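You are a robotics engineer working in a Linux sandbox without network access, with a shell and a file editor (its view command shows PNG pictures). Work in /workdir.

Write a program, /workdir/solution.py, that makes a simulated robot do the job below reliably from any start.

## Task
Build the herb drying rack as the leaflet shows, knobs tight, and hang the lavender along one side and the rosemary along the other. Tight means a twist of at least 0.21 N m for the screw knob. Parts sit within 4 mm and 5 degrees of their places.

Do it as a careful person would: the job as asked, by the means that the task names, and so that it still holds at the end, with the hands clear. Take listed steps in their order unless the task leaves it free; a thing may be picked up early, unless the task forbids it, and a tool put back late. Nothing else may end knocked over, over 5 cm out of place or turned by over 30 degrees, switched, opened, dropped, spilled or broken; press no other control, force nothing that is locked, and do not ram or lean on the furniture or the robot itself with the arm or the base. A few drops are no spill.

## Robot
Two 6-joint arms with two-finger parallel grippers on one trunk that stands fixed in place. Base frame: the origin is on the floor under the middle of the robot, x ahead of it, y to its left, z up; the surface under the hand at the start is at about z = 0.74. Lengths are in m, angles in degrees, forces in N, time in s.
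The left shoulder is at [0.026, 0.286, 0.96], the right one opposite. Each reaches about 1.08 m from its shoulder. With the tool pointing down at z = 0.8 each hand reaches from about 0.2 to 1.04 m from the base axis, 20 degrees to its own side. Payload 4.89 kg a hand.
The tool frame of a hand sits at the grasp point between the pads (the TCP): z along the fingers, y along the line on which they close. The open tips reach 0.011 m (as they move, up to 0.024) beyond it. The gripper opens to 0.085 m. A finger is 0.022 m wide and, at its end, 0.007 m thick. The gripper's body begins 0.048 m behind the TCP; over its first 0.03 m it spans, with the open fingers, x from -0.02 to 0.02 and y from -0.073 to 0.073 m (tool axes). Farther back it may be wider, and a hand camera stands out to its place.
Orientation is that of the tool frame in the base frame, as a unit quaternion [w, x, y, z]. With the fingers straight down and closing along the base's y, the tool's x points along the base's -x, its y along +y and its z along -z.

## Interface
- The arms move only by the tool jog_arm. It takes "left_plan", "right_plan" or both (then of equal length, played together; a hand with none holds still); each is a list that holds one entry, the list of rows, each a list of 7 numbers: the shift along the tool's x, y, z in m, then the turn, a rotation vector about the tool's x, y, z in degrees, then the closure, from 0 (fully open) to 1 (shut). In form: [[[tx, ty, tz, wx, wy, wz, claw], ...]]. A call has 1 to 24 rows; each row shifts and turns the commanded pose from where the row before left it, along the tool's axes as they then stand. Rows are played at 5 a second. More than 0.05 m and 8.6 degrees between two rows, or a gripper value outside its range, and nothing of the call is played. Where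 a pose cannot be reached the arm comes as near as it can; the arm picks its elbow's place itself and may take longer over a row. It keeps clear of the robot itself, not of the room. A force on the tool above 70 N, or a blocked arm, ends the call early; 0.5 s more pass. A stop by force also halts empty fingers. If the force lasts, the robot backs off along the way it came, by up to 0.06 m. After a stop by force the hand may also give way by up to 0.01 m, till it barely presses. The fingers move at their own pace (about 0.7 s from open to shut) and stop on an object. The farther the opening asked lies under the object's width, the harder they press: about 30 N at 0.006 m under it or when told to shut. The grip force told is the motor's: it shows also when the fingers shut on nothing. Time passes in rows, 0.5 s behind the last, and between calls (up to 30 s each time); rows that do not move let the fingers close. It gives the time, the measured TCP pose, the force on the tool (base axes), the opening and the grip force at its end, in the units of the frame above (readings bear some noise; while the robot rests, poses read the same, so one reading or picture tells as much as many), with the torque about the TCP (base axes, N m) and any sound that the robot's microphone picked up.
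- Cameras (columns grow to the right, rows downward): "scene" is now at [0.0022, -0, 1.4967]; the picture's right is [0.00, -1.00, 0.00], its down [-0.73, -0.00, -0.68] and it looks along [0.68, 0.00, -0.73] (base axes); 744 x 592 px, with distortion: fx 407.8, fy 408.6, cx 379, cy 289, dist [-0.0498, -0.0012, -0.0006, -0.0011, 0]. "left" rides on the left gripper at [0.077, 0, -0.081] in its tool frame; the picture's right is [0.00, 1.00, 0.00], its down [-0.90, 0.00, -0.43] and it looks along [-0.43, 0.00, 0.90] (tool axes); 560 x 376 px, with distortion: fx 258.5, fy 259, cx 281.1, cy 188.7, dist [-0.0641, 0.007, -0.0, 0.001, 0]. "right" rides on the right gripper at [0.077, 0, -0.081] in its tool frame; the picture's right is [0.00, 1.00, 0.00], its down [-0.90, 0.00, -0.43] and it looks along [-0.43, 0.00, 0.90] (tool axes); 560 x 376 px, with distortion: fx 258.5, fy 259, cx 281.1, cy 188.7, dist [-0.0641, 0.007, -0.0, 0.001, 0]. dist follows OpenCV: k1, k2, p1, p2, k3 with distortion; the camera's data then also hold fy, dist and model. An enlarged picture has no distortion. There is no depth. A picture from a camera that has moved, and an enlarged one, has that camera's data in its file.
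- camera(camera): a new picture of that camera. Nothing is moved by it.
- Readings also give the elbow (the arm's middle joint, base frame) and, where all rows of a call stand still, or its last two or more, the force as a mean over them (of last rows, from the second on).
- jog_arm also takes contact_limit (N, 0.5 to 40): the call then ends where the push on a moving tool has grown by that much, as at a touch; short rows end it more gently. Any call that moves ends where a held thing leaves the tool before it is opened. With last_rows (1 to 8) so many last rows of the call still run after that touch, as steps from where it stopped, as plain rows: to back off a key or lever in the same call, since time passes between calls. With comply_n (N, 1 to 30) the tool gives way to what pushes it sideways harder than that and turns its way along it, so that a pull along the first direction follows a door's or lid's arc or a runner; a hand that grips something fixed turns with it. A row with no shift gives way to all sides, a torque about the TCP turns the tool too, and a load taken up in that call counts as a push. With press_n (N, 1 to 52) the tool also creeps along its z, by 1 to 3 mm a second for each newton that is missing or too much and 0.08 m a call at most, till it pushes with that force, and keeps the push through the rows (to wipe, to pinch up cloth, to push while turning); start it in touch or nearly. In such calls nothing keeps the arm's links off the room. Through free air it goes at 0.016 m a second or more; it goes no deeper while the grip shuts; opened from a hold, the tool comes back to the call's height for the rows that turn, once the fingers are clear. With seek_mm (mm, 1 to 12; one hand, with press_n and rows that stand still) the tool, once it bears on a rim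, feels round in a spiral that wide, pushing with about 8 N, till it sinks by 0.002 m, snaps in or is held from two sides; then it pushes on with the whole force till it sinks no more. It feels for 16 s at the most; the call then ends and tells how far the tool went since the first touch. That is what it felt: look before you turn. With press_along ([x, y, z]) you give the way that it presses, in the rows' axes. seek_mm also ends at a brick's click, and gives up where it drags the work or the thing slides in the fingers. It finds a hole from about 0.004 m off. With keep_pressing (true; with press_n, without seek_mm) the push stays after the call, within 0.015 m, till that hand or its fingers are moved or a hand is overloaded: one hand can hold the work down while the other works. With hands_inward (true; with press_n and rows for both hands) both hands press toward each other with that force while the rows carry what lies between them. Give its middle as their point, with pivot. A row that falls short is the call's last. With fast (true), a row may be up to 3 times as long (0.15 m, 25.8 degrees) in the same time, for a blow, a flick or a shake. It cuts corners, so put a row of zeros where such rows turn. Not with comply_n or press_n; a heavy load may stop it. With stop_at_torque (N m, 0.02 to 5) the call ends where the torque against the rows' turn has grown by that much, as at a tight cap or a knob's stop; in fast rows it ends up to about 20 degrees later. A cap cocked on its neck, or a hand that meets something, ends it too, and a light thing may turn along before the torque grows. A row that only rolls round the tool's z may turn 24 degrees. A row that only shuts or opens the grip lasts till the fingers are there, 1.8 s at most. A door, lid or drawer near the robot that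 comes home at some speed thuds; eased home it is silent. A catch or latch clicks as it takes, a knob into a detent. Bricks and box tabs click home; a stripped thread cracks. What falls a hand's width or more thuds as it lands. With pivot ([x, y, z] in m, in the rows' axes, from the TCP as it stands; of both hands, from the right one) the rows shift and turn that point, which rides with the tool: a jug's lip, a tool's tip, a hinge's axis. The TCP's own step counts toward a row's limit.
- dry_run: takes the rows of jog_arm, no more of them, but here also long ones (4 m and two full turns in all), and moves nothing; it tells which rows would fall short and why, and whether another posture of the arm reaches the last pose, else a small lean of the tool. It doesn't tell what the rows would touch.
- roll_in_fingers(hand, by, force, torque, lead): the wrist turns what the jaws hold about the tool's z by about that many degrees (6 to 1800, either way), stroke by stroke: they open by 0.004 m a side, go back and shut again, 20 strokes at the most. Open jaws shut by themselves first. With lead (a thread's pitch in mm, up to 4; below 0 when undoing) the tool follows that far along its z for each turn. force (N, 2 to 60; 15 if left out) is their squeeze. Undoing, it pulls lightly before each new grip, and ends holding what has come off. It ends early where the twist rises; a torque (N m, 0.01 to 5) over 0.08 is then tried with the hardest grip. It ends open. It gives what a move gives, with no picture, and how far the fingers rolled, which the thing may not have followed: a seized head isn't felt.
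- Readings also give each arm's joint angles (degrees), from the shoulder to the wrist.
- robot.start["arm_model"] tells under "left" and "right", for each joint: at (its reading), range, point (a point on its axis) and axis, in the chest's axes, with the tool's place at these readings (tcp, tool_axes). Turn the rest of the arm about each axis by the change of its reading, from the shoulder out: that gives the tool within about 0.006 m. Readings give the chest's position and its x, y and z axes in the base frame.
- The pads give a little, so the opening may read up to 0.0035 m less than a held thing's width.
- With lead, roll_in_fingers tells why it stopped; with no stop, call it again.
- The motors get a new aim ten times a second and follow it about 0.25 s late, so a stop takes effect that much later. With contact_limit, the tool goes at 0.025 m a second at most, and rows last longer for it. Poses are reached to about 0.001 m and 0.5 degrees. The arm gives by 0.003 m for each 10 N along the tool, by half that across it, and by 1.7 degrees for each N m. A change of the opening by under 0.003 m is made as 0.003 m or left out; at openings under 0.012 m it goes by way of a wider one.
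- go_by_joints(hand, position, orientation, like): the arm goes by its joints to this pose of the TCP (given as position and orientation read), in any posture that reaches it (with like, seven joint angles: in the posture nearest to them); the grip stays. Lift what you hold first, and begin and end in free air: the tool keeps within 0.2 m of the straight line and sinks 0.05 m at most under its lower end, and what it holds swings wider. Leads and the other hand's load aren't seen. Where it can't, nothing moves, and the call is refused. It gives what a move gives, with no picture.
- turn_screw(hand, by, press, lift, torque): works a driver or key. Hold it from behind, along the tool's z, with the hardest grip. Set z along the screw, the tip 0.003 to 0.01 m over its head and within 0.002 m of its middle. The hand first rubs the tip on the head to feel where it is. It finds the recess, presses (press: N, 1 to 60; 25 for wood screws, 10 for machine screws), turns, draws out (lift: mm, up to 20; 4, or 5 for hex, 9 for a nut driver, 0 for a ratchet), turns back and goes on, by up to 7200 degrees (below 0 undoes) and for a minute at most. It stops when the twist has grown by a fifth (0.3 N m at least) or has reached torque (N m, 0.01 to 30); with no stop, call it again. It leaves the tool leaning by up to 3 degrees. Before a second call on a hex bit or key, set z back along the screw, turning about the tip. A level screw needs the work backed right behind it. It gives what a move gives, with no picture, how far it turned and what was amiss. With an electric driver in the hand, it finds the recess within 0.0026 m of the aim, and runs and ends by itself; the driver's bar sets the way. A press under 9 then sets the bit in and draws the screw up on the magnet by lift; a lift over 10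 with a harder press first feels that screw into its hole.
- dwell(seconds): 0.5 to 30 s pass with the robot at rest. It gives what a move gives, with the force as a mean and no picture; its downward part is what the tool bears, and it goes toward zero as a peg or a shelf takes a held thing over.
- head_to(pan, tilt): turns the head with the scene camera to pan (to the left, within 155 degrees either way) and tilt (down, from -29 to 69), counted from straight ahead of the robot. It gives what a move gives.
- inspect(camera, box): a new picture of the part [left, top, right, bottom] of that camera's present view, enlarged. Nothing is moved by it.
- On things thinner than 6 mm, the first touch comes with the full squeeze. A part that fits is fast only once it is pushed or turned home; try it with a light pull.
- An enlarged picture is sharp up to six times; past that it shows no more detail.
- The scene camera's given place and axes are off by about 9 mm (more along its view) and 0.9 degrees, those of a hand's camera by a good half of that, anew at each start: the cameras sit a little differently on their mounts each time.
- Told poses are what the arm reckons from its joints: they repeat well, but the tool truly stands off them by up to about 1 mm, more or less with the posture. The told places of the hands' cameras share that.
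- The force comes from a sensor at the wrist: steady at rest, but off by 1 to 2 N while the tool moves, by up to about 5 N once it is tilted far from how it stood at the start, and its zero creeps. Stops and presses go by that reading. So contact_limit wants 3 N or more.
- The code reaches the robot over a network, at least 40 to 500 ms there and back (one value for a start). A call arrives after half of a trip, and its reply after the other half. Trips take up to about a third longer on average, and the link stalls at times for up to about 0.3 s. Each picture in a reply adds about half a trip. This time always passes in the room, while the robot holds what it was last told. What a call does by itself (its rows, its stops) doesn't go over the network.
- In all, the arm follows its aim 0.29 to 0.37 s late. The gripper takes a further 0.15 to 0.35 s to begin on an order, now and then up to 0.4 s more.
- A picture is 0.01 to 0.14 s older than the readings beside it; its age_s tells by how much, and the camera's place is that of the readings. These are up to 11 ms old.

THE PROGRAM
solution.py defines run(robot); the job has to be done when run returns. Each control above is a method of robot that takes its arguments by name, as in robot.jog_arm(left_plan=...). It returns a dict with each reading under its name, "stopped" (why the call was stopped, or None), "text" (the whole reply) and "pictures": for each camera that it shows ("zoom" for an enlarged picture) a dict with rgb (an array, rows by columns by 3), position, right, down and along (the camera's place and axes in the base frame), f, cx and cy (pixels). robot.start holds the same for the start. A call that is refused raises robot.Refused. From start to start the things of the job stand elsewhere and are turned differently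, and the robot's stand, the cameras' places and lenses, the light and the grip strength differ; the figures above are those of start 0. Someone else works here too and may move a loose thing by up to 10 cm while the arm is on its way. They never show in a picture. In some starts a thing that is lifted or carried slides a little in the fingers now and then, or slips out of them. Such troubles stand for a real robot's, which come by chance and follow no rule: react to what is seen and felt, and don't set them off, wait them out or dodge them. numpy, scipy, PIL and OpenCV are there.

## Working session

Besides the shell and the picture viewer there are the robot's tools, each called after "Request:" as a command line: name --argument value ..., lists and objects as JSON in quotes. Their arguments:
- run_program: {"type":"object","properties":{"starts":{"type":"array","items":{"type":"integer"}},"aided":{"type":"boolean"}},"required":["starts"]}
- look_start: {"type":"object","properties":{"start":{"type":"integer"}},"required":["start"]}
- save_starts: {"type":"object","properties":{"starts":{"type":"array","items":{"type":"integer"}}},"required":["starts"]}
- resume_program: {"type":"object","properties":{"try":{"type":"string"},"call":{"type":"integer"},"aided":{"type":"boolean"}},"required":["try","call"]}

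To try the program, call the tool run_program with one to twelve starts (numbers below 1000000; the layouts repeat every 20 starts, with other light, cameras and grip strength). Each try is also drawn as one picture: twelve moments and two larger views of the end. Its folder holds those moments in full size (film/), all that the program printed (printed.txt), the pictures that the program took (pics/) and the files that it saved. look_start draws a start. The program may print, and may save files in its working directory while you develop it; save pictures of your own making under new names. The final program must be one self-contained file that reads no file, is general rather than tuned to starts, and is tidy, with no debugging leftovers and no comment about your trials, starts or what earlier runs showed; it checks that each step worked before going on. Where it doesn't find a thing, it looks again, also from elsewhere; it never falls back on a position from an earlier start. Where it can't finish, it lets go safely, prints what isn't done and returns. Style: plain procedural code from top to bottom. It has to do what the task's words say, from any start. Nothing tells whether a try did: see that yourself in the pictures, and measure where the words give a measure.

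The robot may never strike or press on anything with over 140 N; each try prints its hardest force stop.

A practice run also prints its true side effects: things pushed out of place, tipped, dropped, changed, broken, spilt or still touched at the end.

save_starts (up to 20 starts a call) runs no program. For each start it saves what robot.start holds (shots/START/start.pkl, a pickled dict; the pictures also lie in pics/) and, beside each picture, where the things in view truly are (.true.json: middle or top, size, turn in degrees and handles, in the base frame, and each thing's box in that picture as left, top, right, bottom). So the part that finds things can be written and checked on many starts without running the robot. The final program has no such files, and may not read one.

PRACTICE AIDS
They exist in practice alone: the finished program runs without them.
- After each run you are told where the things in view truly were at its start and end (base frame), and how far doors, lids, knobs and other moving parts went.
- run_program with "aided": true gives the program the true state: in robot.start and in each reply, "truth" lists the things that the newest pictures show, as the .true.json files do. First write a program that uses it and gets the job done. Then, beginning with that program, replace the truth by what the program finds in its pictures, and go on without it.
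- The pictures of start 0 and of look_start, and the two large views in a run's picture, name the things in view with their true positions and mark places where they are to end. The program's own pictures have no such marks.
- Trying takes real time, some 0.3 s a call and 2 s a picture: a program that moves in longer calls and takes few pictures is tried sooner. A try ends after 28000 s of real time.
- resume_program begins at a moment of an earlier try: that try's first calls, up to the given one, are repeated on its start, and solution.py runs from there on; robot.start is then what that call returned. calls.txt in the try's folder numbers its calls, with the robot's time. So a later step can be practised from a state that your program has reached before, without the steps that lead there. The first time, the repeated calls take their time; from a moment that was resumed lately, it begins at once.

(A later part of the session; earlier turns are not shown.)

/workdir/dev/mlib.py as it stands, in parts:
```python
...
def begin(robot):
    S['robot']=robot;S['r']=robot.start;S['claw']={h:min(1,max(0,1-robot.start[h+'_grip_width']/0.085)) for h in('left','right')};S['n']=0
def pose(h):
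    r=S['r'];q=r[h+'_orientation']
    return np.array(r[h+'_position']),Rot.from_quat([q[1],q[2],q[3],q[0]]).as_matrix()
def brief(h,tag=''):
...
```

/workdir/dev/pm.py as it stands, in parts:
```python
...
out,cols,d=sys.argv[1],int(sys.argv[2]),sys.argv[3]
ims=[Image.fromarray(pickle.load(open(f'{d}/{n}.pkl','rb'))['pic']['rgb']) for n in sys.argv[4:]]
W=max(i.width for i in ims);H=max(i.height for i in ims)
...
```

View /tmp/a.png

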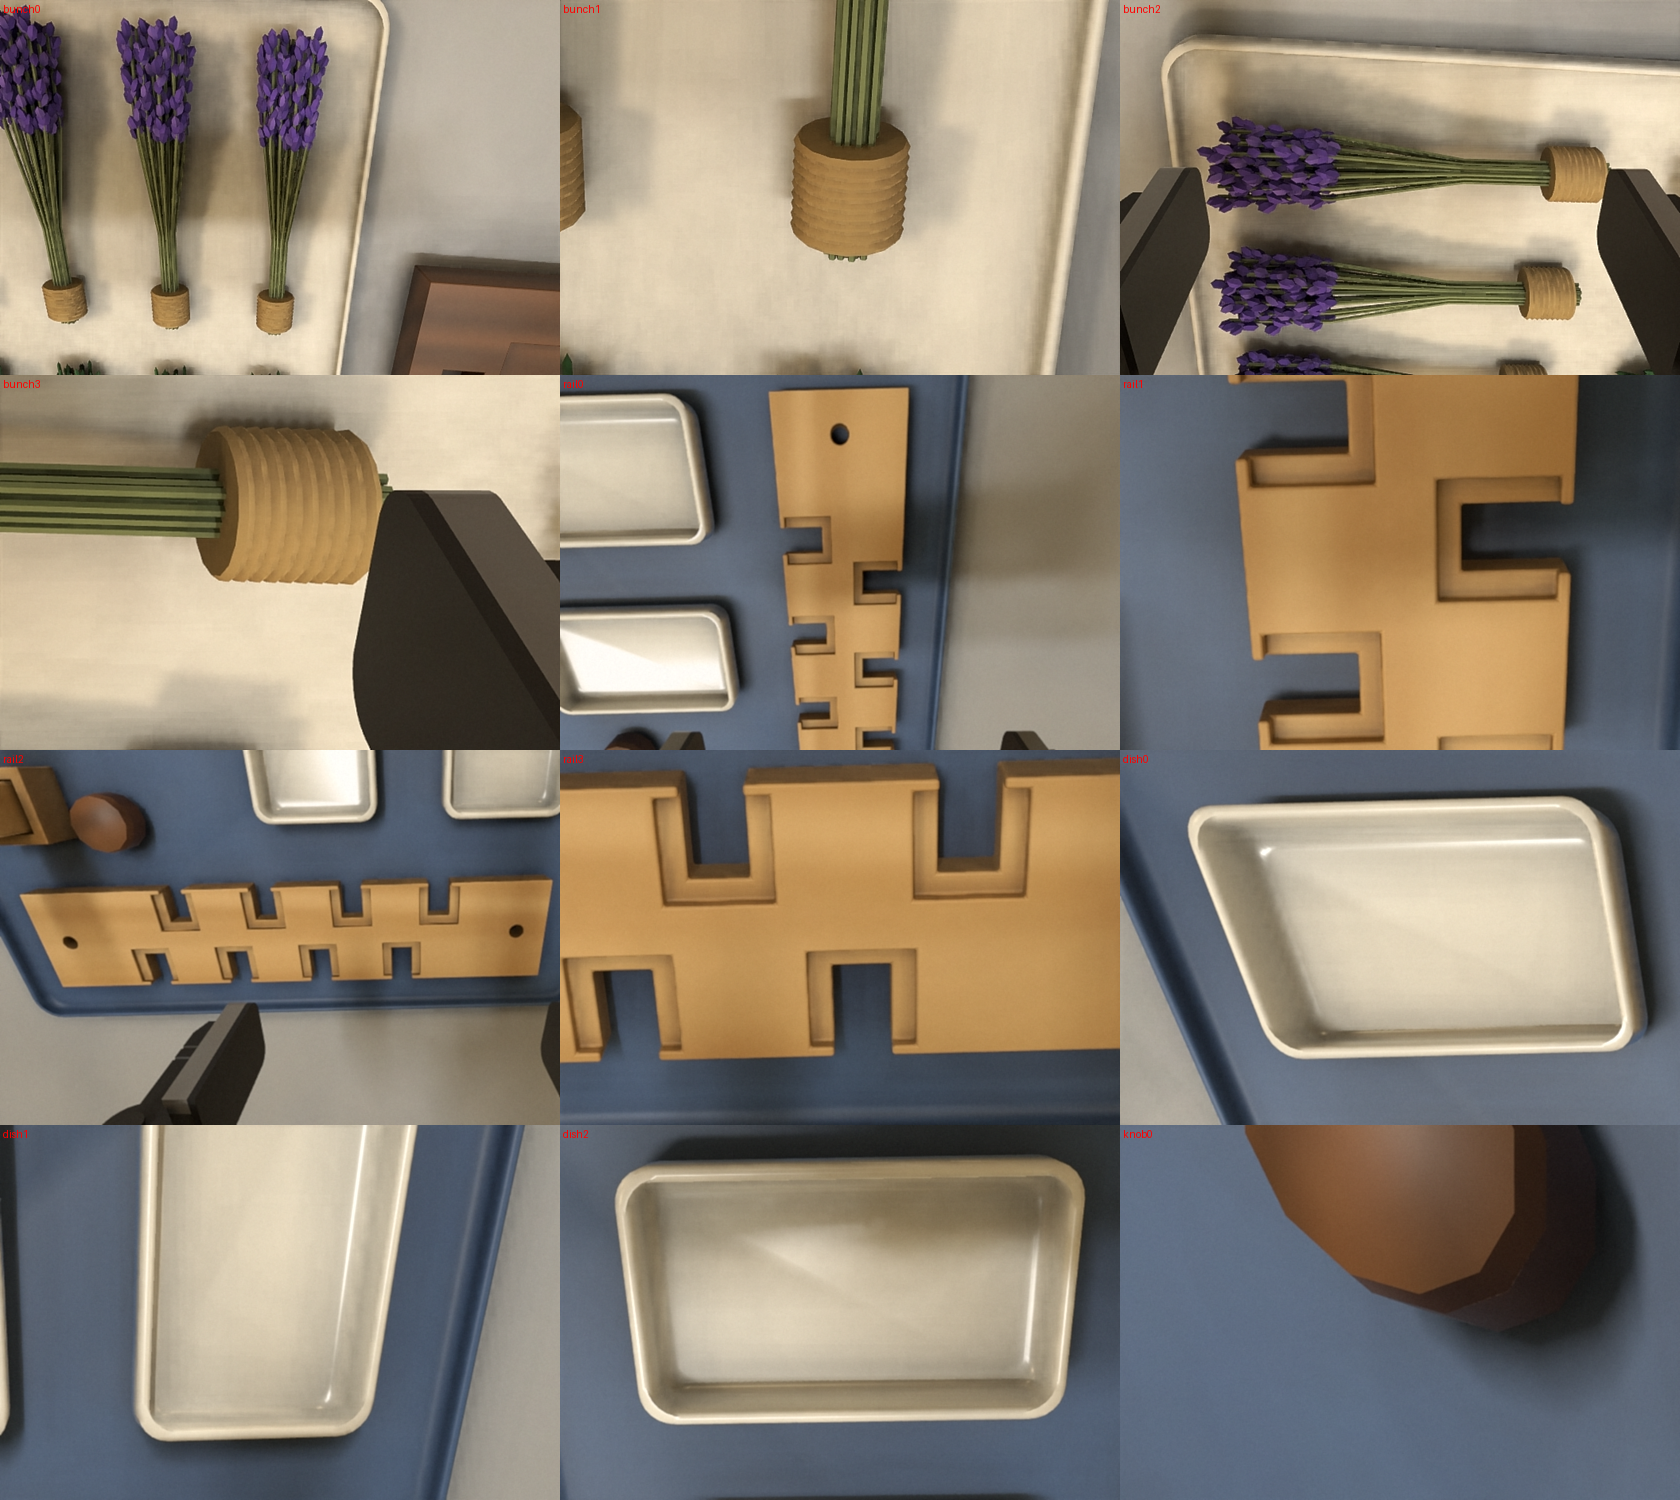

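View /tmp/b.png

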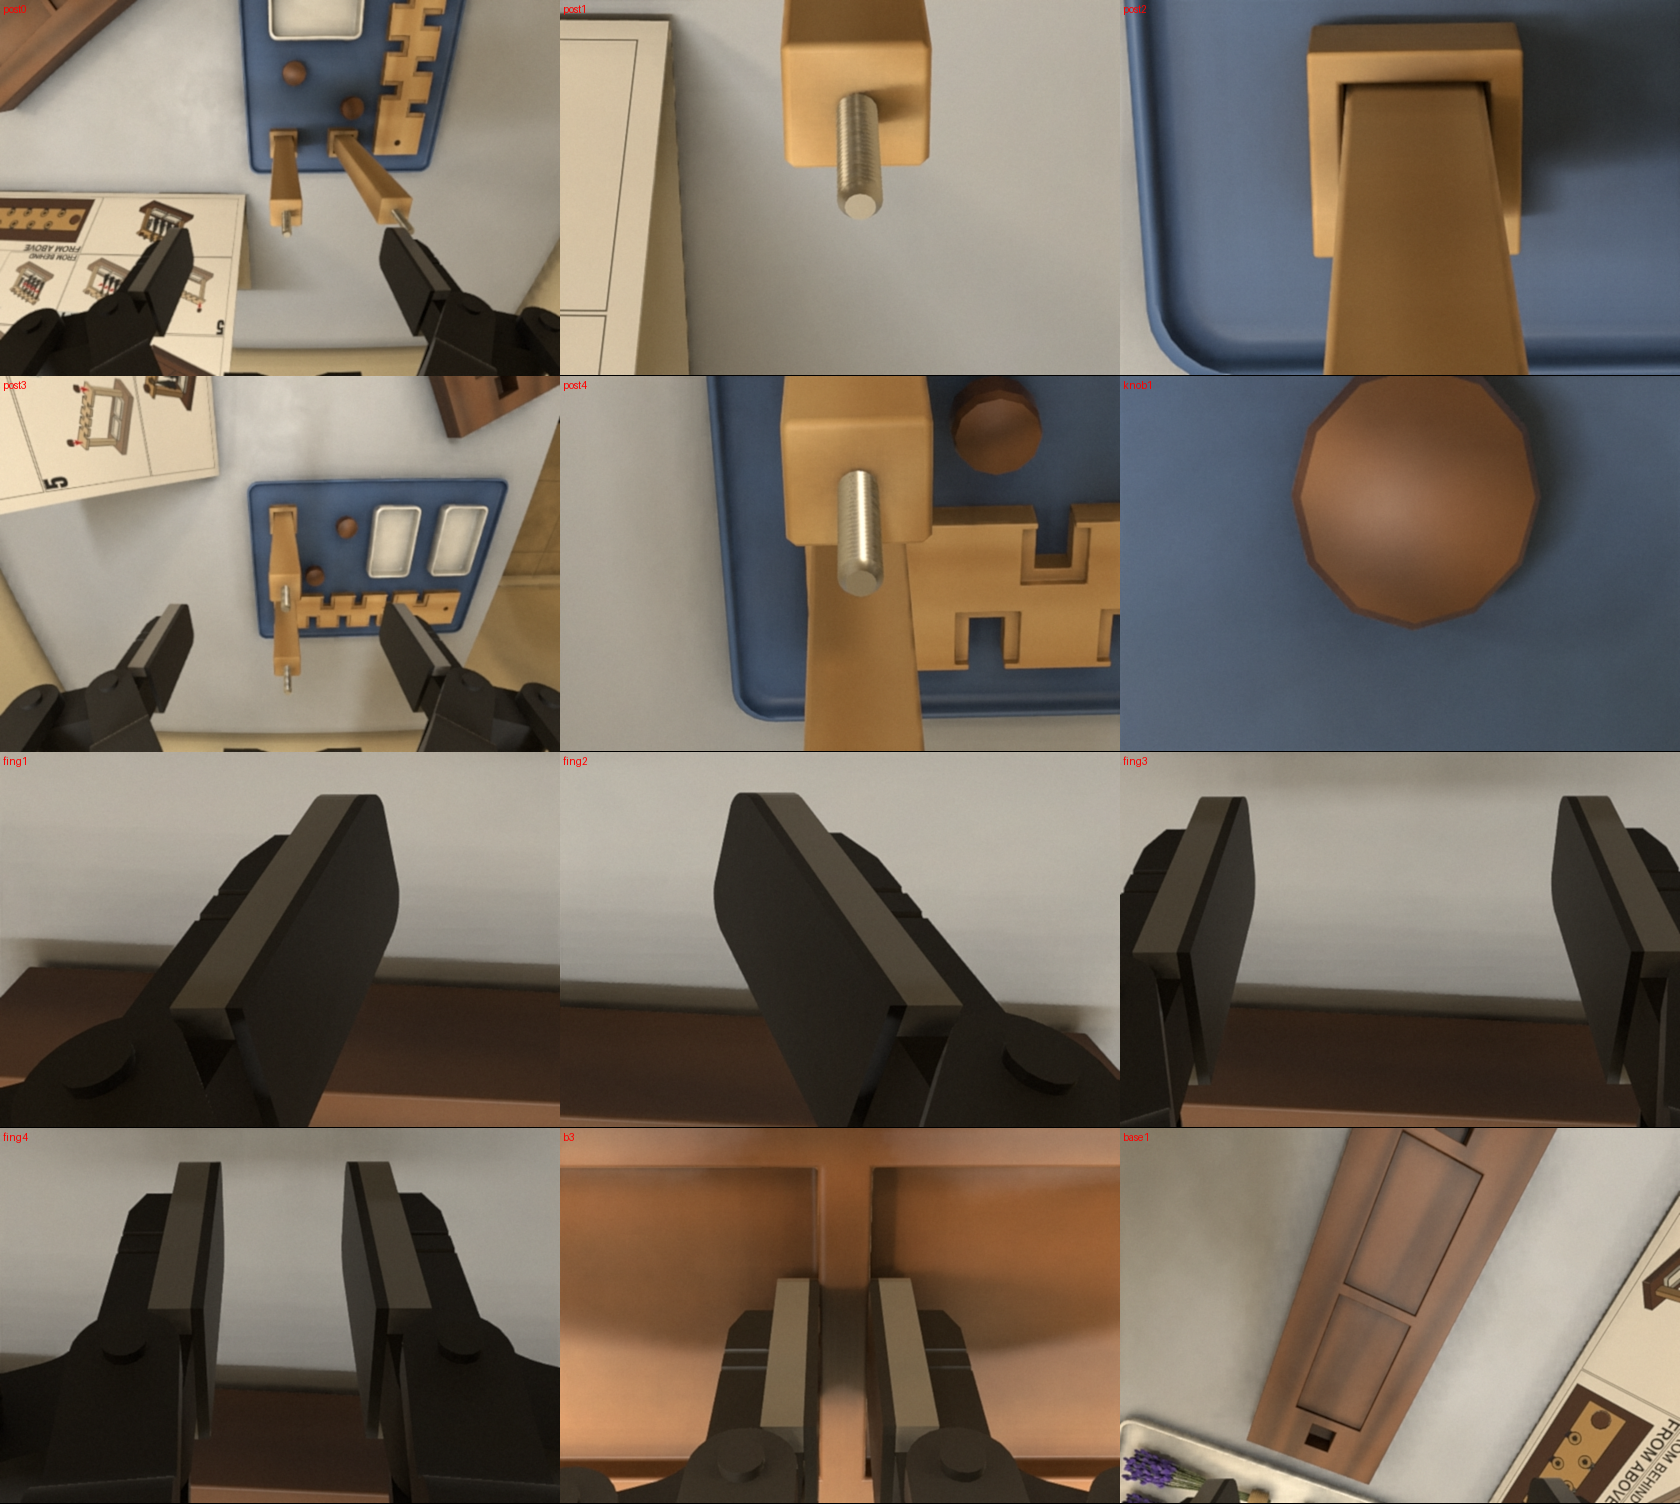

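```bash
cd /workdir; cat > dev/v0.py <<'E'
import numpy as np, cv2, pickle
from scipy.spatial.transform import Rotation as Rot
def rot(v): return cv2.Rodrigues(np.asarray(v,float))[0]
def load(d,n):
    k=pickle.load(open(f'{d}/{n}.pkl','rb'));p=dict(k['pic']);h=k['h']
    A=np.array([p['right'],p['down'],p['along']]).T;u,_,vt=np.linalg.svd(A);p['A']=u@vt
    if h!='scene':
        q=k['r'][h+'_orientation'];p['tR']=Rot.from_quat([q[1],q[2],q[3],q[0]]).as_matrix();p['tp']=np.array(k['r'][h+'_position']);p['w']=k['r'][h+'_grip_width']
    p['img']=cv2.GaussianBlur(np.sqrt(p['rgb'].astype(np.float32)+4)*12,(0,0),0.8);p['truth']=k['extra'];return p
def cam(p,c): return p['position']+p['A']@c[:3],p['A']@rot(c[3:6])
def project(p,P,c):
    o,A=cam(p,c);X=(P-o)@A;x=X[...,:2]/X[...,2:]
    if 'dist' in p:
        k=p['dist'];r2=(x**2).sum(-1,keepdims=True);xy=x[...,:1]*x[...,1:]
        x=x*(1+k[0]*r2+k[1]*r2**2)+np.concatenate([2*k[2]*xy+k[3]*(r2+2*x[...,:1]**2),k[2]*(r2+2*x[...,1:]**2)+2*k[3]*xy],-1)
    return x*[p['f'],p.get('fy',p['f'])]+[p['cx'],p['cy']]
def back(p,uv,c,z):
    o,A=cam(p,c);d=A@np.array([(uv[0]-p['cx'])/p['f'],(uv[1]-p['cy'])/p['f'],1]);return o+d*(z-o[2])/d[2]
def seg(a,b,n,trim=0.08):
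    a=np.array(a,float);b=np.array(b,float);t=np.linspace(trim,1-trim,n)[:,None]
    P=a+(b-a)*t;return np.stack([P,P+(b-a)/np.linalg.norm(b-a)*1e-4],1)
def rect(x0,x1,y0,y1,z,nx,ny,trim=0.08):
    return np.concatenate([seg((x0,y0,z),(x1,y0,z),nx,trim),seg((x1,y0,z),(x1,y1,z),ny,trim),seg((x1,y1,z),(x0,y1,z),nx,trim),seg((x0,y1,z),(x0,y0,z),ny,trim)])
def circle(x,y,z,r,n):
    a=np.linspace(0,2*np.pi,n,endpoint=False)[:,None]+[0,0.01];return np.stack([x+r*np.cos(a),y+r*np.sin(a),z+0*a],-1)
def place(E,x,y,yaw,z=0): return E@rot([0,0,yaw]).T+[x,y,z]
def edges(p,uv,rng):
    t=uv[:,1]-uv[:,0];t/=np.linalg.norm(t,axis=1,keepdims=True)+1e-12;n=np.c_[-t[:,1],t[:,0]]
    s=np.arange(-rng-1.5,rng+1.6,0.5);g=0
    for a in(-2,0,2):
        m=(uv[:,0,None]+a*t[:,None]+n[:,None]*s[None,:,None]).astype(np.float32)
        g=g+cv2.remap(p['img'],m[...,0],m[...,1],cv2.INTER_LINEAR,borderMode=cv2.BORDER_REPLICATE)/3
    G=np.linalg.norm(g[:,2:]-g[:,:-2],axis=2);s=s[1:-1]
    pk=(G[:,1:-1]>=G[:,2:])&(G[:,1:-1]>G[:,:-2]);sc=np.where(pk,np.sqrt(G[:,1:-1])*np.exp(-0.5*(s[1:-1]/rng)**2),0)
    k=sc.argmax(1)+1;i=np.arange(len(k));a,b,c=G[i,k-1],G[i,k],G[i,k+1]
    d=s[k]+0.25*(a-c)/np.minimum(a-2*b+c,-1e-6);H,W=p['img'].shape[:2];q=uv[:,0]+n*d[:,None]
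    ok=(sc.max(1)>0)&(b>2.0)&(q[:,0]>3)&(q[:,0]<W-4)&(q[:,1]>3)&(q[:,1]<H-4)
    return q,n,ok
def fit(fn,x0,sig,pics,ranges,noise=1.0):
    x=np.array(x0,float);x0=x.copy();sig=np.array(sig,float)
    for rng in ranges:
        E=[edges(p,u,rng) for p,u in zip(pics,fn(x))];q,n,ok=[np.concatenate(e) for e in zip(*E)]
        res=lambda x:((np.concatenate(fn(x))[:,0]-q)*n).sum(1)[ok]
        for it in range(4):
            r=res(x);w=1/(1+(r/max(0.5,rng/(3+2*it)))**2)**2/noise**2
            J=np.stack([(res(x+np.eye(len(x))[k]*1e-6)-r)/1e-6*sig[k] for k in range(len(x))],1)
            x=x-sig*np.linalg.solve(J.T@(J*w[:,None])+np.eye(len(x)),J.T@(w*r)+(x-x0)/sig)
    r=res(x);return x,(np.abs(r)<1).sum()/len(ok),np.median(np.abs(r))
def draw(pics,uvs,out,cols=3,sc=1):
    ims=[]
    for p,u in zip(pics,uvs):
        im=cv2.resize(p['rgb'][...,::-1],None,fx=sc,fy=sc,interpolation=cv2.INTER_CUBIC)
        for a in u[:,0]:
            if np.abs(a).max()<3000: cv2.circle(im,tuple(int(v) for v in np.round(((a+.5)*sc-.5)*16)),14,(0,255,0),-1,cv2.LINE_AA,4)
        ims.append(im)
    while len(ims)%cols: ims.append(0*ims[0])
    cv2.imwrite(out,np.vstack([np.hstack(ims[i:i+cols]) for i in range(0,len(ims),cols)]))
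E
cat > dev/m1.py <<'E'
from v0 import *
np.set_printoptions(suppress=True,precision=2,linewidth=200)
def base(g):
    sx,sh,r0,r1,rw=g
    return np.concatenate([rect(-.155,.155,-.06,.06,0,30,12)]+[rect(s*sx-sh,s*sx+sh,-sh,sh,0,5,5,.15) for s in(-1,1)]+[rect(s*r0,s*r1,-rw,rw,0,10,6) for s in(-1,1)])
out={}
for d in('../runs/004_start0','../runs/004_start12'):
    pics=[load(d,f'base{k}') for k in range(5)]
    b=[t for t in pics[0]['truth'] if 'base' in t['name']][0]
    fn=lambda x:[project(p,place(base(x[10:15]),*x[6:10]),x[:6]) for p in pics]
    x0=np.r_[np.zeros(6),b['centre'][:2],np.radians(b['yaw']),0.77,.125,.0115,.004,.106,.03]
    x,q,e=fit(fn,x0,[.005]*3+[.01]*3+[.002,.002,.02,.002]+[1e-5]*5,pics,[25,15,8])
    x,q,e=fit(fn,x,[.005]*3+[.01]*3+[.002,.002,.02,.002]+[.002]*5,pics,[6,4,3,2])
    print(x[:3]*1e3,np.degrees(x[3:6]),x[6:8]*1e3,np.degrees(x[8]),x[9:]*1e3,q,e)
    out[d]=x
    for p in pics:
        y,q,e=fit(lambda y:[project(p,place(base(x[10:15]),*x[6:10]),y)],x[:6],[.005]*3+[.01]*3,[p],[4,3,2])
        o,A=cam(p,x[:6]);o2,A2=cam(p,y);print('  ',(o2-o)*1e3,np.degrees(Rot.from_matrix(A2@A.T).as_rotvec()),round(q,2),round(e,2),p['tp']*1e3)
    draw(pics,fn(x),'/tmp/a.png')
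pickle.dump(out,open('cal.pkl','wb'))
E
cd dev; python3 m1.py
```

```text
[-2.67  5.04  1.95] [-0.24  0.23 -0.18] [687.98 -29.47] -93.69624345524906 [770.22 126.03  11.29   3.44 106.14  30.38] 0.8808510638297873 0.16627047615225193
   [-0.21  0.15  0.1 ] [-0.02 -0.03 -0.04] 0.89 0.1 [715.5 -28.7 969.6]
   [-0.01  0.63 -0.59] [-0.14  0.    0.05] 0.8 0.11 [695.7 -52.  989.1]
   [-0.4  -1.02 -0.73] [ 0.24 -0.06 -0.01] 0.79 0.1 [696.4  -5.8 989.2]
   [ 0.49 -0.25 -0.05] [0.04 0.08 0.01] 1.0 0.09 [678.5 -21.2 988.9]
   [-0.2  -0.03 -0.08] [ 0.   -0.07  0.02] 0.91 0.19 [748.  -28.5 889.7]
[-0.9   2.05  4.74] [-0.32 -0.35  0.24] [688.91  18.41] -93.70497545700597 [770.34 126.03  11.34   3.44 106.11  30.39] 0.8829787234042553 0.1784735744808223
   [ 0.29  0.27 -0.03] [-0.04  0.05 -0.02] 0.91 0.12 [715.6  19.2 968.6]
   [ 0.3   1.09 -0.67] [-0.11  0.05  0.  ] 0.81 0.12 [696.2  -3.2 989.3]
   [-0.13 -1.23 -0.78] [ 0.24 -0.05 -0.01] 0.81 0.09 [695.8  41.5 989.6]
   [ 0.63 -1.09  0.18] [0.19 0.12 0.01] 1.0 0.08 [677.1  25.4 988.7]
   [-0.29 -0.08 -0.01] [ 0.02 -0.08  0.  ] 0.9 0.16 [747.6  18.8 887.7]
```

View /tmp/a.png

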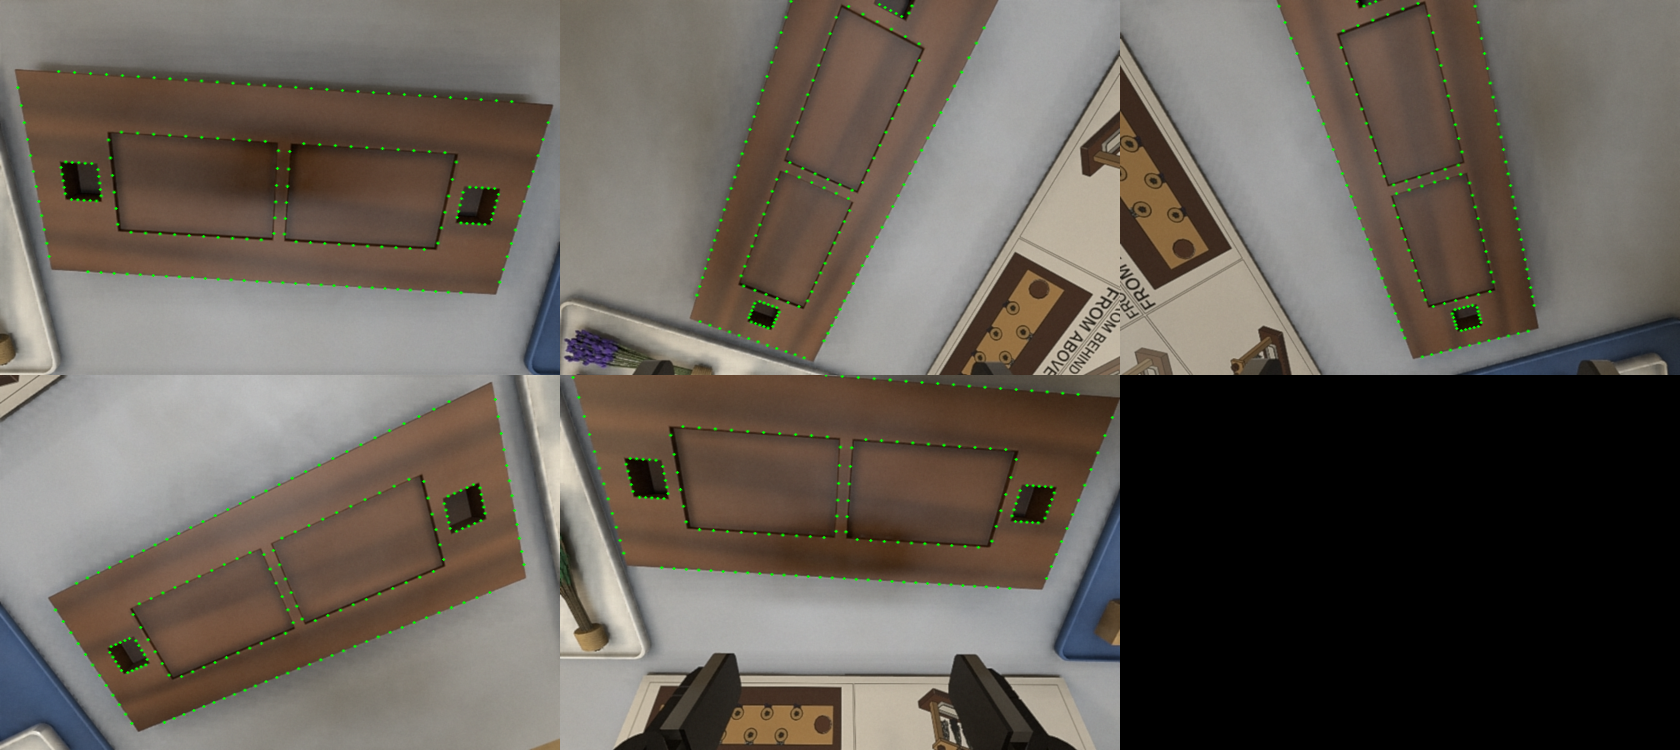

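```bash
cd /workdir; cat > dev/m2.py <<'E'
from v0 import *
np.set_printoptions(suppress=True,precision=2,linewidth=200)
cal=pickle.load(open('cal.pkl','rb'))
def rail(g):
    hx,hr,sw,pw,pin,pout,sin,pd,s0,pitch=g
    E=[seg((s*.142,-.029,0),(s*.142,.029,0),8) for s in(-1,1)]+[circle(s*hx,0,0,hr,14) for s in(-1,1)]
    for s in(-1,1):
        xs=[s*(s0+k*pitch) for k in range(4)];b=sorted([-.142,.142]+[x+t*sw for x in xs for t in(-1,1)])
        E+=[seg((b[2*k],s*.029,0),(b[2*k+1],s*.029,0),6) for k in range(5)]
        for x in xs:
            E+=[seg((x-pw,s*pin,0),(x+pw,s*pin,0),5,.15),seg((x-sw,s*sin,-pd),(x+sw,s*sin,-pd),3,.25)]
            for t in(-1,1): E+=[seg((x+t*pw,s*pin,0),(x+t*pw,s*pout,0),4,.15),seg((x+t*sw,s*sin,-pd),(x+t*sw,s*pout,-pd),4,.2),seg((x+t*(sw+.001),s*pout,0),(x+t*(pw-.001),s*pout,0),2,.2)]
    return np.concatenate(E)
for d,xc in cal.items():
    c=xc[:6];pics=[load(d,f'rail{k}') for k in range(4)]
    b=[t for t in pics[0]['truth'] if 'rail' in t['name']][0]
    best=None
    for s0 in(-.084,-.060):
        fn=lambda x:[project(p,place(rail(x[4:14]),*x[:4])+(x[14:17] if k>1 else 0),c) for k,p in enumerate(pics)]
        x0=np.r_[b['centre'][:2],np.radians(b['yaw']),.756,.126,.004,.0055,.0105,.0055,.0265,.0105,.002,s0,.048,0,0,0]
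        x,q,e=fit(fn,x0,[.002,.002,.02,.001]+[1e-5]*10+[.001]*3,pics,[15,10,6])
        x,q,e=fit(fn,x,[.002,.002,.02,.001]+[.001]*10+[.001]*3,pics,[8,6,4,3,2])
        if best is None or q>best[1]: best=x,q,e
    x,q,e=best;print(x*1e3,q,e)
    draw(pics,fn(x),'/tmp/a.png',2)
    # dish
    def dish(g):
        a,b,w=g;return np.concatenate([rect(-a,a,-b,b,0,12,8,.15),rect(-a+w,a-w,-b+w,b-w,0,12,8,.15)])
    pics=[load(d,f'dish{k}') for k in range(3)];b=[t for t in pics[2]['truth'] if 'dish' in t['name']][0]
    for k in range(3):
        p=pics[k]
    # post
    pics=[load(d,'post1'),load(d,'post4')]
    pickle.dump(0,open('/tmp/x','wb'))
E
cd dev; python3 m2.py
cat > m3.py <<'E'
from v0 import *
np.set_printoptions(suppress=True,precision=2,linewidth=200)
cal=pickle.load(open('cal.pkl','rb'));d='../runs/004_start0';c=cal[d][:6]
def ray(p,uv,c):
    o,A=cam(p,c);v=A@np.array([(uv[0]-p['cx'])/p['f'],(uv[1]-p['cy'])/p['f'],1]);return o,v/np.linalg.norm(v)
def tri(*rs):
    M=sum(np.eye(3)-np.outer(v,v) for o,v in rs);return np.linalg.solve(M,sum((np.eye(3)-np.outer(v,v))@o for o,v in rs))
a,b=load(d,'post1'),load(d,'post4')
print('stud tip',tri(ray(a,(860-560,206),c),ray(b,(865-560,583-376),c))*1e3)
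print('corner',tri(ray(a,(782-560,43),c),ray(b,(933-560,424-376),c))*1e3, tri(ray(a,(930-560,43),c),ray(b,(932-560,543-376),c))*1e3,tri(ray(a,(782-560,43),c),ray(b,(781-560,424-376),c))*1e3)
for z in(.953,):print('tip dia',(back(a,(846-560,206),c,z)-back(a,(874-560,206),c,z))*1e3,(back(a,(837-560,197),c,z-.001)-back(a,(882-560,197),c,z-.001))*1e3)
for z in(.929,.931,.933): print(z,[back(a,uv,c,z)[:2]*1e3 for uv in[(222,43),(370,43),(223,166),(369,166)]])
# fingers in the tool frame, on the plane x=+0.011
for n,pts in [('fing1',[(171,1007-752),(227,1007-752),(243,1007-752),(320,796-752),(378,796-752)]),('fing2',[(963-560,1005-752),(906-560,1005-752),(890-560,1005-752),(796-560,793-752),(736-560,793-752)]),('fing4',[(149,1308-1128),(203,1308-1128),(179,1162-1128),(221,1162-1128),(431,1308-1128),(378,1308-1128),(389,1162-1128),(346,1162-1128)])]:
    p=load(d,n);print(n,p['w'],p['f'])
    for uv in pts:
        o,v=ray(p,uv,c);o=(o-p['tp'])@p['tR'];v=v@p['tR'];print('  ',(o+v*(.011-o[0])/v[0])*1e3)
z=np.zeros(6)
p=load(d,'bunch1');print('collar',[back(p,uv,z,.7535)*1e3 for uv in[(233,150),(349,150),(231,225),(346,225),(290,260),(271,100),(322,100)]])
p=load(d,'bunch0');print('bunch',[back(p,uv,z,.756)*1e3 for uv in[(275,335),(277,293),(279,245),(288,150),(293,28),(257,90),(326,90),(268,245),(287,245)]],[t['centre'] for t in p['truth'] if 'lav' in t['name']])
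p=load(d,'knob1');print('knob',[back(p,uv,c,.761)*1e3 for uv in[(173,119),(421,119),(295,253)]])
E
python3 m3.py
```

```text
[663.54 388.53  24.98 755.79 125.08   3.78   6.01  10.97   5.03  26.99   9.62   2.72 -60.2   47.99   1.83   0.02   0.75] 0.43978658536585363 0.2989971235331227
[671.06 417.25 -26.24 755.79 125.29   3.85   5.99  11.02   5.04  27.02   9.59   2.82 -60.47  48.09  -0.19   0.42   0.44] 0.4336890243902439 0.27213802496204437
stud tip [791.6  242.62 954.78]
corner [781.31 232.07 930.68] [781.   252.93 930.19] [798.3  235.83 912.11]
tip dia [ 0.03 -3.65  0.  ] [ 0.05 -5.89  0.  ]
0.929 [array([782.26, 232.04]), array([782.06, 253.41]), array([803.51, 232.02]), array([803.31, 254.24])]
0.931 [array([781.18, 232.12]), array([780.98, 253.21]), array([802.15, 232.1 ]), array([801.95, 254.03])]
0.933 [array([780.1 , 232.21]), array([779.9 , 253.01]), array([800.79, 232.19]), array([800.59, 253.82])]
fing1 0.0853 833.6
   [ 11.   -48.96 -27.97]
   [ 11.   -43.98 -27.96]
   [ 11.   -42.56 -27.96]
   [ 11.   -48.52   4.85]
   [ 11.   -41.31   4.89]
fing2 0.0853 832.4
   [ 11.    48.47 -27.52]
   [ 11.    43.3  -27.53]
   [ 11.    41.85 -27.53]
   [11.   48.12  6.05]
   [11.   40.48  6.01]
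fing4 0.0205 741.1
   [ 11.   -16.98 -14.42]
   [ 11.   -10.64 -14.4 ]
   [ 11.   -16.99  18.91]
   [ 11.   -10.36  18.95]
   [ 11.    16.21 -14.32]
   [ 11.     9.95 -14.34]
   [11.   16.24 19.11]
   [11.    9.42 19.07]
collar [array([ 628.68, -262.89,  753.5 ]), array([ 628.68, -243.8 ,  753.5 ]), array([ 642.39, -263.53,  753.5 ]), array([ 642.38, -244.1 ,  753.5 ]), array([ 649.04, -253.59,  753.5 ]), array([ 619.94, -256.54,  753.5 ]), array([ 619.94, -248.3 ,  753.5 ])]
bunch [array([ 647.56, -253.58,  756.  ]), array([ 623.83, -252.48,  756.  ]), array([ 599.23, -251.48,  756.  ]), array([ 557.08, -247.56,  756.  ]), array([ 512.85, -246.01,  756.  ]), array([ 534.14, -260.53,  756.  ]), array([ 534.12, -232.13,  756.  ]), array([ 599.23, -256.73,  756.  ]), array([ 599.23, -247.66,  756.  ])] [[0.58, -0.251, 0.756], [0.577, -0.307, 0.756], [0.574, -0.363, 0.756], [0.571, -0.419, 0.756]]
knob [array([709.84, 240.05, 761.  ]), array([709.54, 267.77, 761.  ]), array([723.63, 254.14, 761.  ])]
```

View /tmp/a.png

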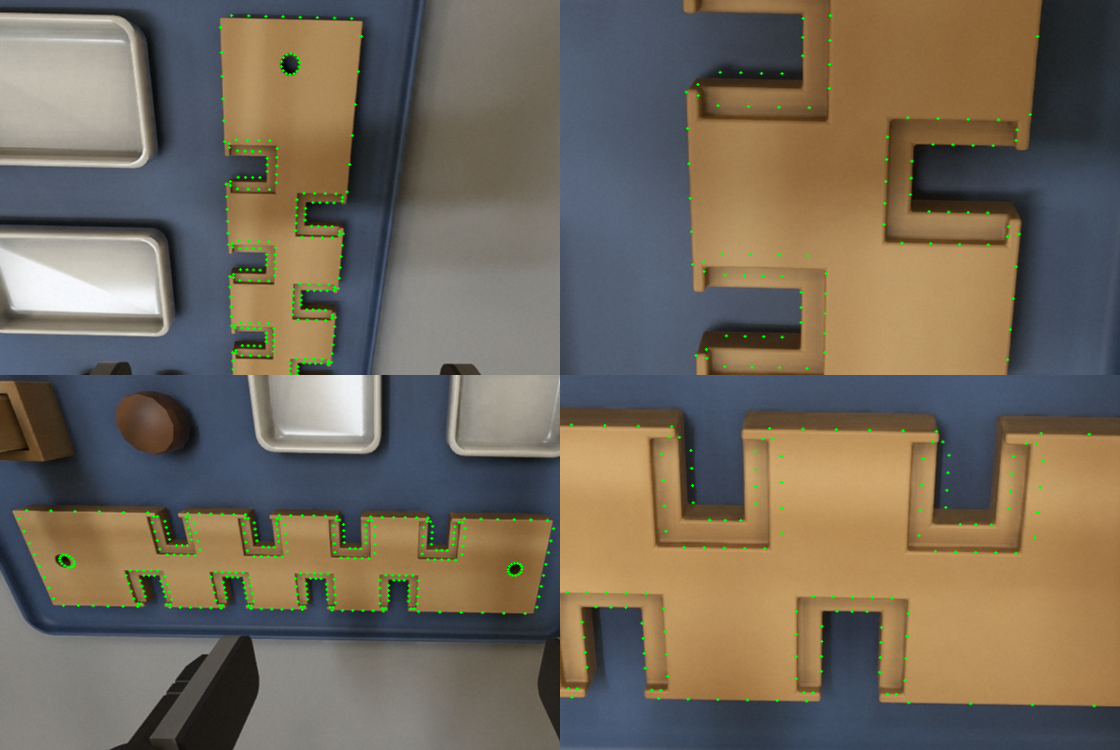

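```bash
cd /workdir/dev; sed -i 's/for s0 in(-.084,-.060)/for s0 in(-.061,)/' m2.py; python3 m2.py
cat > m4.py <<'E'
from v0 import *
np.set_printoptions(suppress=True,precision=2,linewidth=200)
cal=pickle.load(open('cal.pkl','rb'))
def tipz(w): return np.sqrt(.0568**2-(w/2-.0055)**2)-.032
def pads(w,g,dw=0,dz=0):
    hx,t,r,L,tz,sil=g;z=tipz(w)+tz+dz;E=[];y=w/2+dw
    for s in(-1,1):
        v=np.array([.066,z+.081]);v/=np.linalg.norm(v)
        tx,tzz=hx-r+r*v[1],z-r+r*v[0]
        E+=[seg((-hx+r,s*y,z),(hx-r,s*y,z),10),seg((-hx,s*y,z-r),(-hx,s*y,z-.028),10),seg((hx,s*(y+t),z-r),(hx,s*(y+t),z-L),10),
            seg((tx,s*y,tzz),(tx,s*(y+t),tzz),6,.2),seg((hx,s*(y+sil),z-L),(hx,s*(y+t),z-L),5,.2),seg((hx,s*(y+sil),z-r),(hx,s*(y+sil),z-L),8)]
    return np.concatenate(E)
for d,xc in cal.items():
    c=xc[:6];pics=[load(d,f'fing{k}') for k in(1,2,3,4)]
    def fn(x): return [project(p,pads(p['w'],x[6:12],*x[12+2*k:14+2*k])@p['tR'].T+p['tp'],x[:6]) for p,k in zip(pics,(0,0,1,2))]
    x0=np.r_[c,.011,.0064,.004,.039,0,.0014,np.zeros(6)]
    x,q,e=fit(fn,x0,[.001]*3+[.003]*3+[1e-5]*6+[1e-4,5e-4]*3,pics,[12,8,6])
    x,q,e=fit(fn,x,[.001]*3+[.002]*3+[3e-4,.001,.001,.001,.001,.001]+[1e-4,3e-4]*3,pics,[8,6,4,3,2])
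    print((x[:3]-c[:3])*1e3,np.degrees(x[3:6]-c[3:]),x[6:]*1e3,q,e,[p['w'] for p in pics])
    draw(pics,fn(x),'/tmp/b.png',2)
E
python3 m4.py
```

```text
[664.61 388.59  25.1  756.25 126.01   3.73   6.    10.97   5.04  26.94   9.6    2.76 -61.4   47.92  -0.61  -0.21   0.6 ] 0.5815548780487805 0.23617084764629953
[671.95 417.24 -26.19 756.22 126.16   3.81   6.    11.     5.03  26.95   9.57   2.79 -61.51  48.    -0.01   0.3    0.24] 0.5670731707317073 0.21822100083032905
[ 0.82 -0.24  0.02] [ 0.18 -0.18  0.21] [10.93  6.61  4.99 37.67 -0.47  1.52 -0.11 -0.03  0.07  0.08  0.02 -0.01] 0.6862244897959183 0.1282101214359446 [0.0853, 0.0853, 0.0505, 0.0205]
[-0.28 -0.15 -0.24] [ 0.18  0.14 -0.48] [10.97  6.55  4.98 38.26 -0.1   1.51 -0.03 -0.6   0.1   0.39  0.    0.27] 0.576530612244898 0.15842909081588114 [0.0851, 0.0851, 0.0503, 0.0204]
```

View /tmp/b.png

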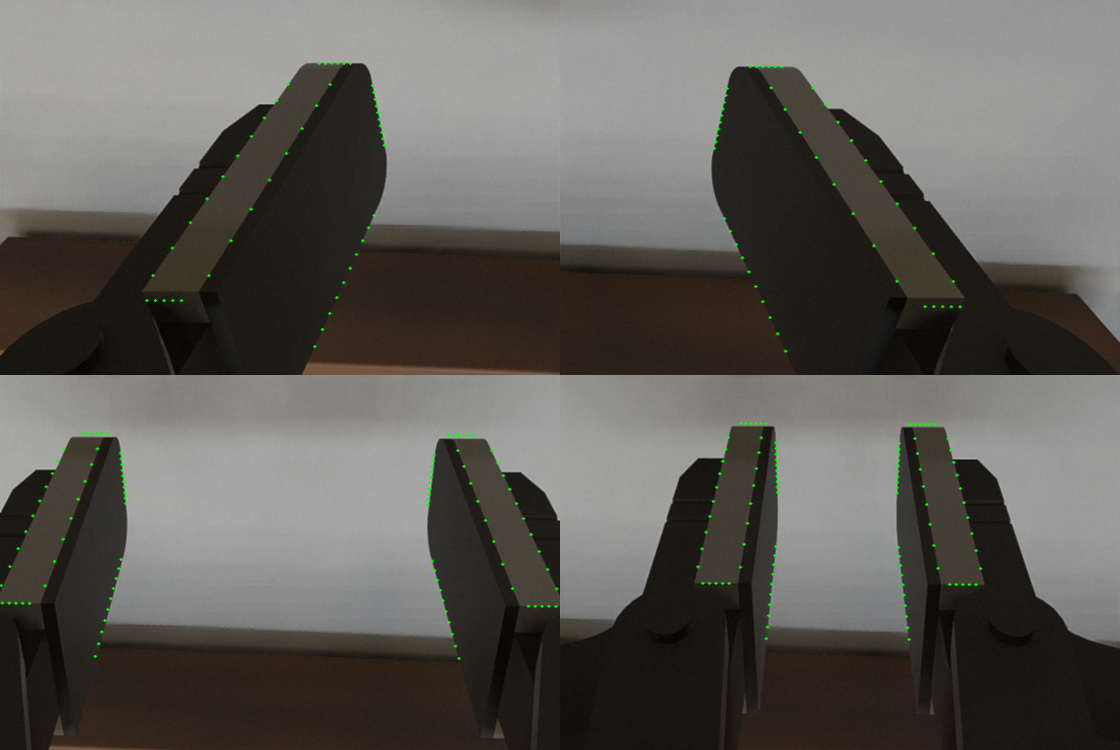

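```bash
cd /workdir/dev; cat > m5.py <<'E'
from v0 import *
np.set_printoptions(suppress=True,precision=2,linewidth=200)
cal=pickle.load(open('cal.pkl','rb'))
def tipz(w): return np.sqrt(.0568**2-(w/2-.0055)**2)-.0324
def pads(w,dw=0,dz=0,da=0):
    hx,t,r,L,sil=.011,.0065,.005,.0375,.0015;E=[];y=w/2+dw
    for s in(-1,1):
        z=tipz(w)+dz+s*da
        v=np.array([.066,z+.081]);v/=np.linalg.norm(v)
        tx,tzz=hx-r+r*v[1],z-r+r*v[0]
        E+=[seg((-hx+r,s*y,z),(hx-r,s*y,z),10),seg((-hx,s*y,z-r),(-hx,s*y,z-.022),10),seg((hx,s*(y+t),z-r),(hx,s*(y+t),z-L),10),
            seg((tx,s*y,tzz),(tx,s*(y+t),tzz),8,.2),seg((hx,s*(y+sil),z-L),(hx,s*(y+t),z-L),5,.2),seg((hx,s*(y+sil),z-r),(hx,s*(y+sil),z-L),8)]
    return np.concatenate(E)
BASE=np.concatenate([rect(-.155,.155,-.06,.06,0,30,12)]+[rect(s*.126-.0113,s*.126+.0113,-.0113,.0113,0,5,5,.15) for s in(-1,1)]+[rect(s*.0036,s*.1062,-.0303,.0303,0,10,6) for s in(-1,1)])
if __name__=='__main__':
  for d,xc in cal.items():
    print('BA',xc[:3]*1e3,np.degrees(xc[3:6]),xc[6:8]*1e3,np.degrees(xc[8]),xc[9]*1e3)
    for fs,bs in[((1,2),()),((3,),()),((4,),()),((1,2),(0,)),((3,),(0,)),((4,),(0,)),((3,),(0,4)),((3,),(0,3)),((3,),(0,1,2,3,4))]:
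        F=[load(d,f'fing{k}') for k in fs];B=[load(d,f'base{k}') for k in bs]
        def fn(x): return [project(p,pads(p['w'],*x[10:13])@p['tR'].T+p['tp'],x[:6]) for p in F]+[project(p,place(BASE,*x[6:10]),x[:6]+x[13+6*k:19+6*k]) for k,p in enumerate(B)]
        x0=np.r_[xc[:9],.77,0,0,0,np.zeros(6*len(B))]
        x,q,e=fit(fn,x0,[.005]*3+[.01]*3+[.01,.01,.02,.0005,1e-4,2e-4,1e-4]+([.0004]*3+[.001]*3)*len(B),F+B,[10,6,4,3,2])
        print(fs,bs,x[:3]*1e3,np.degrees(x[3:6]),x[6:8]*1e3,np.degrees(x[8]).round(2),x[9:13]*1e3,round(q,2),round(e,2))
E
python3 m5.py
```

```text
BA [-2.67  5.04  1.95] [-0.24  0.23 -0.18] [687.98 -29.47] -93.69624345524906 770.2163820474827
(1, 2) () [-1.6   4.82  1.99] [0.06 0.01 0.18] [687.98 -29.47] -93.7 [770.    -0.01  -0.     0.01] 0.5 0.1
(3,) () [-1.71  4.88  2.45] [-0.03  0.01  0.15] [687.98 -29.47] -93.7 [770.    -0.02  -0.    -0.  ] 0.98 0.09
(4,) () [-1.71  5.1   2.9 ] [0.1  0.01 0.16] [687.98 -29.47] -93.7 [770.    -0.05  -0.    -0.  ] 1.0 0.08
(1, 2) (0,) [-1.63  4.77  1.94] [0.03 0.02 0.17] [686.48 -28.94] -94.06 [769.89   0.01  -0.02   0.01] 0.69 0.12
(3,) (0,) [-1.74  4.75  2.29] [-0.09  0.02  0.15] [687.19 -29.11] -94.04 [769.76   0.01  -0.04  -0.  ] 0.93 0.09
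(4,) (0,) [-1.76  4.56  2.3 ] [-0.14  0.03  0.15] [687.28 -29.05] -94.03 [769.74   0.01  -0.04  -0.  ] 0.94 0.09
(3,) (0, 4) [-1.8   4.66  2.24] [-0.13  0.05  0.14] [687.3  -28.87] -94.05 [769.81   0.02  -0.03  -0.01] 0.92 0.12
(3,) (0, 3) [-1.71  4.42  2.19] [-0.27 -0.    0.12] [687.9  -29.45] -94.04 [769.79   0.04  -0.03   0.01] 0.96 0.12
(3,) (0, 1, 2, 3, 4) [-1.78  4.28  2.18] [-0.34  0.02  0.08] [687.88 -29.32] -94.01 [769.85   0.05  -0.03   0.03] 0.89 0.16
BA [-0.9   2.05  4.74] [-0.32 -0.35  0.24] [688.91  18.41] -93.70497545700597 770.3437721529988
(1, 2) () [-1.19  1.95  4.55] [-0.02 -0.2  -0.25] [688.91  18.41] -93.7 [770.     0.03   0.    -0.02] 0.5 0.11
(3,) () [-1.26  2.2   4.55] [ 0.08 -0.21 -0.21] [688.91  18.41] -93.7 [770.     0.     0.    -0.01] 0.98 0.08
(4,) () [-1.19  2.34  5.04] [ 0.12 -0.2  -0.22] [688.91  18.41] -93.7 [770.    -0.05  -0.    -0.02] 1.0 0.05
(1, 2) (0,) [-1.19  1.91  4.57] [-0.04 -0.2  -0.25] [687.27  18.09] -93.17 [770.16   0.04   0.03  -0.02] 0.7 0.13
(3,) (0,) [-1.28  2.12  4.57] [ 0.04 -0.21 -0.21] [687.08  18.02] -93.21 [770.17   0.01   0.03  -0.02] 0.94 0.12
(4,) (0,) [-1.18  2.16  4.92] [ 0.04 -0.2  -0.21] [687.3   18.15] -93.21 [770.01  -0.03   0.    -0.02] 0.95 0.11
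(3,) (0, 4) [-1.32  1.97  4.53] [-0.03 -0.18 -0.21] [687.52  18.  ] -93.22 [770.3    0.03   0.05  -0.03] 0.92 0.13
(3,) (0, 3) [-1.31  1.48  4.72] [-0.4  -0.18 -0.18] [688.87  18.36] -93.26 [770.04  -0.     0.01  -0.04] 0.93 0.13
(3,) (0, 1, 2, 3, 4) [-1.26  1.46  4.79] [-0.39 -0.19 -0.12] [688.76  18.21] -93.31 [770.11  -0.01   0.02  -0.01] 0.89 0.15
```

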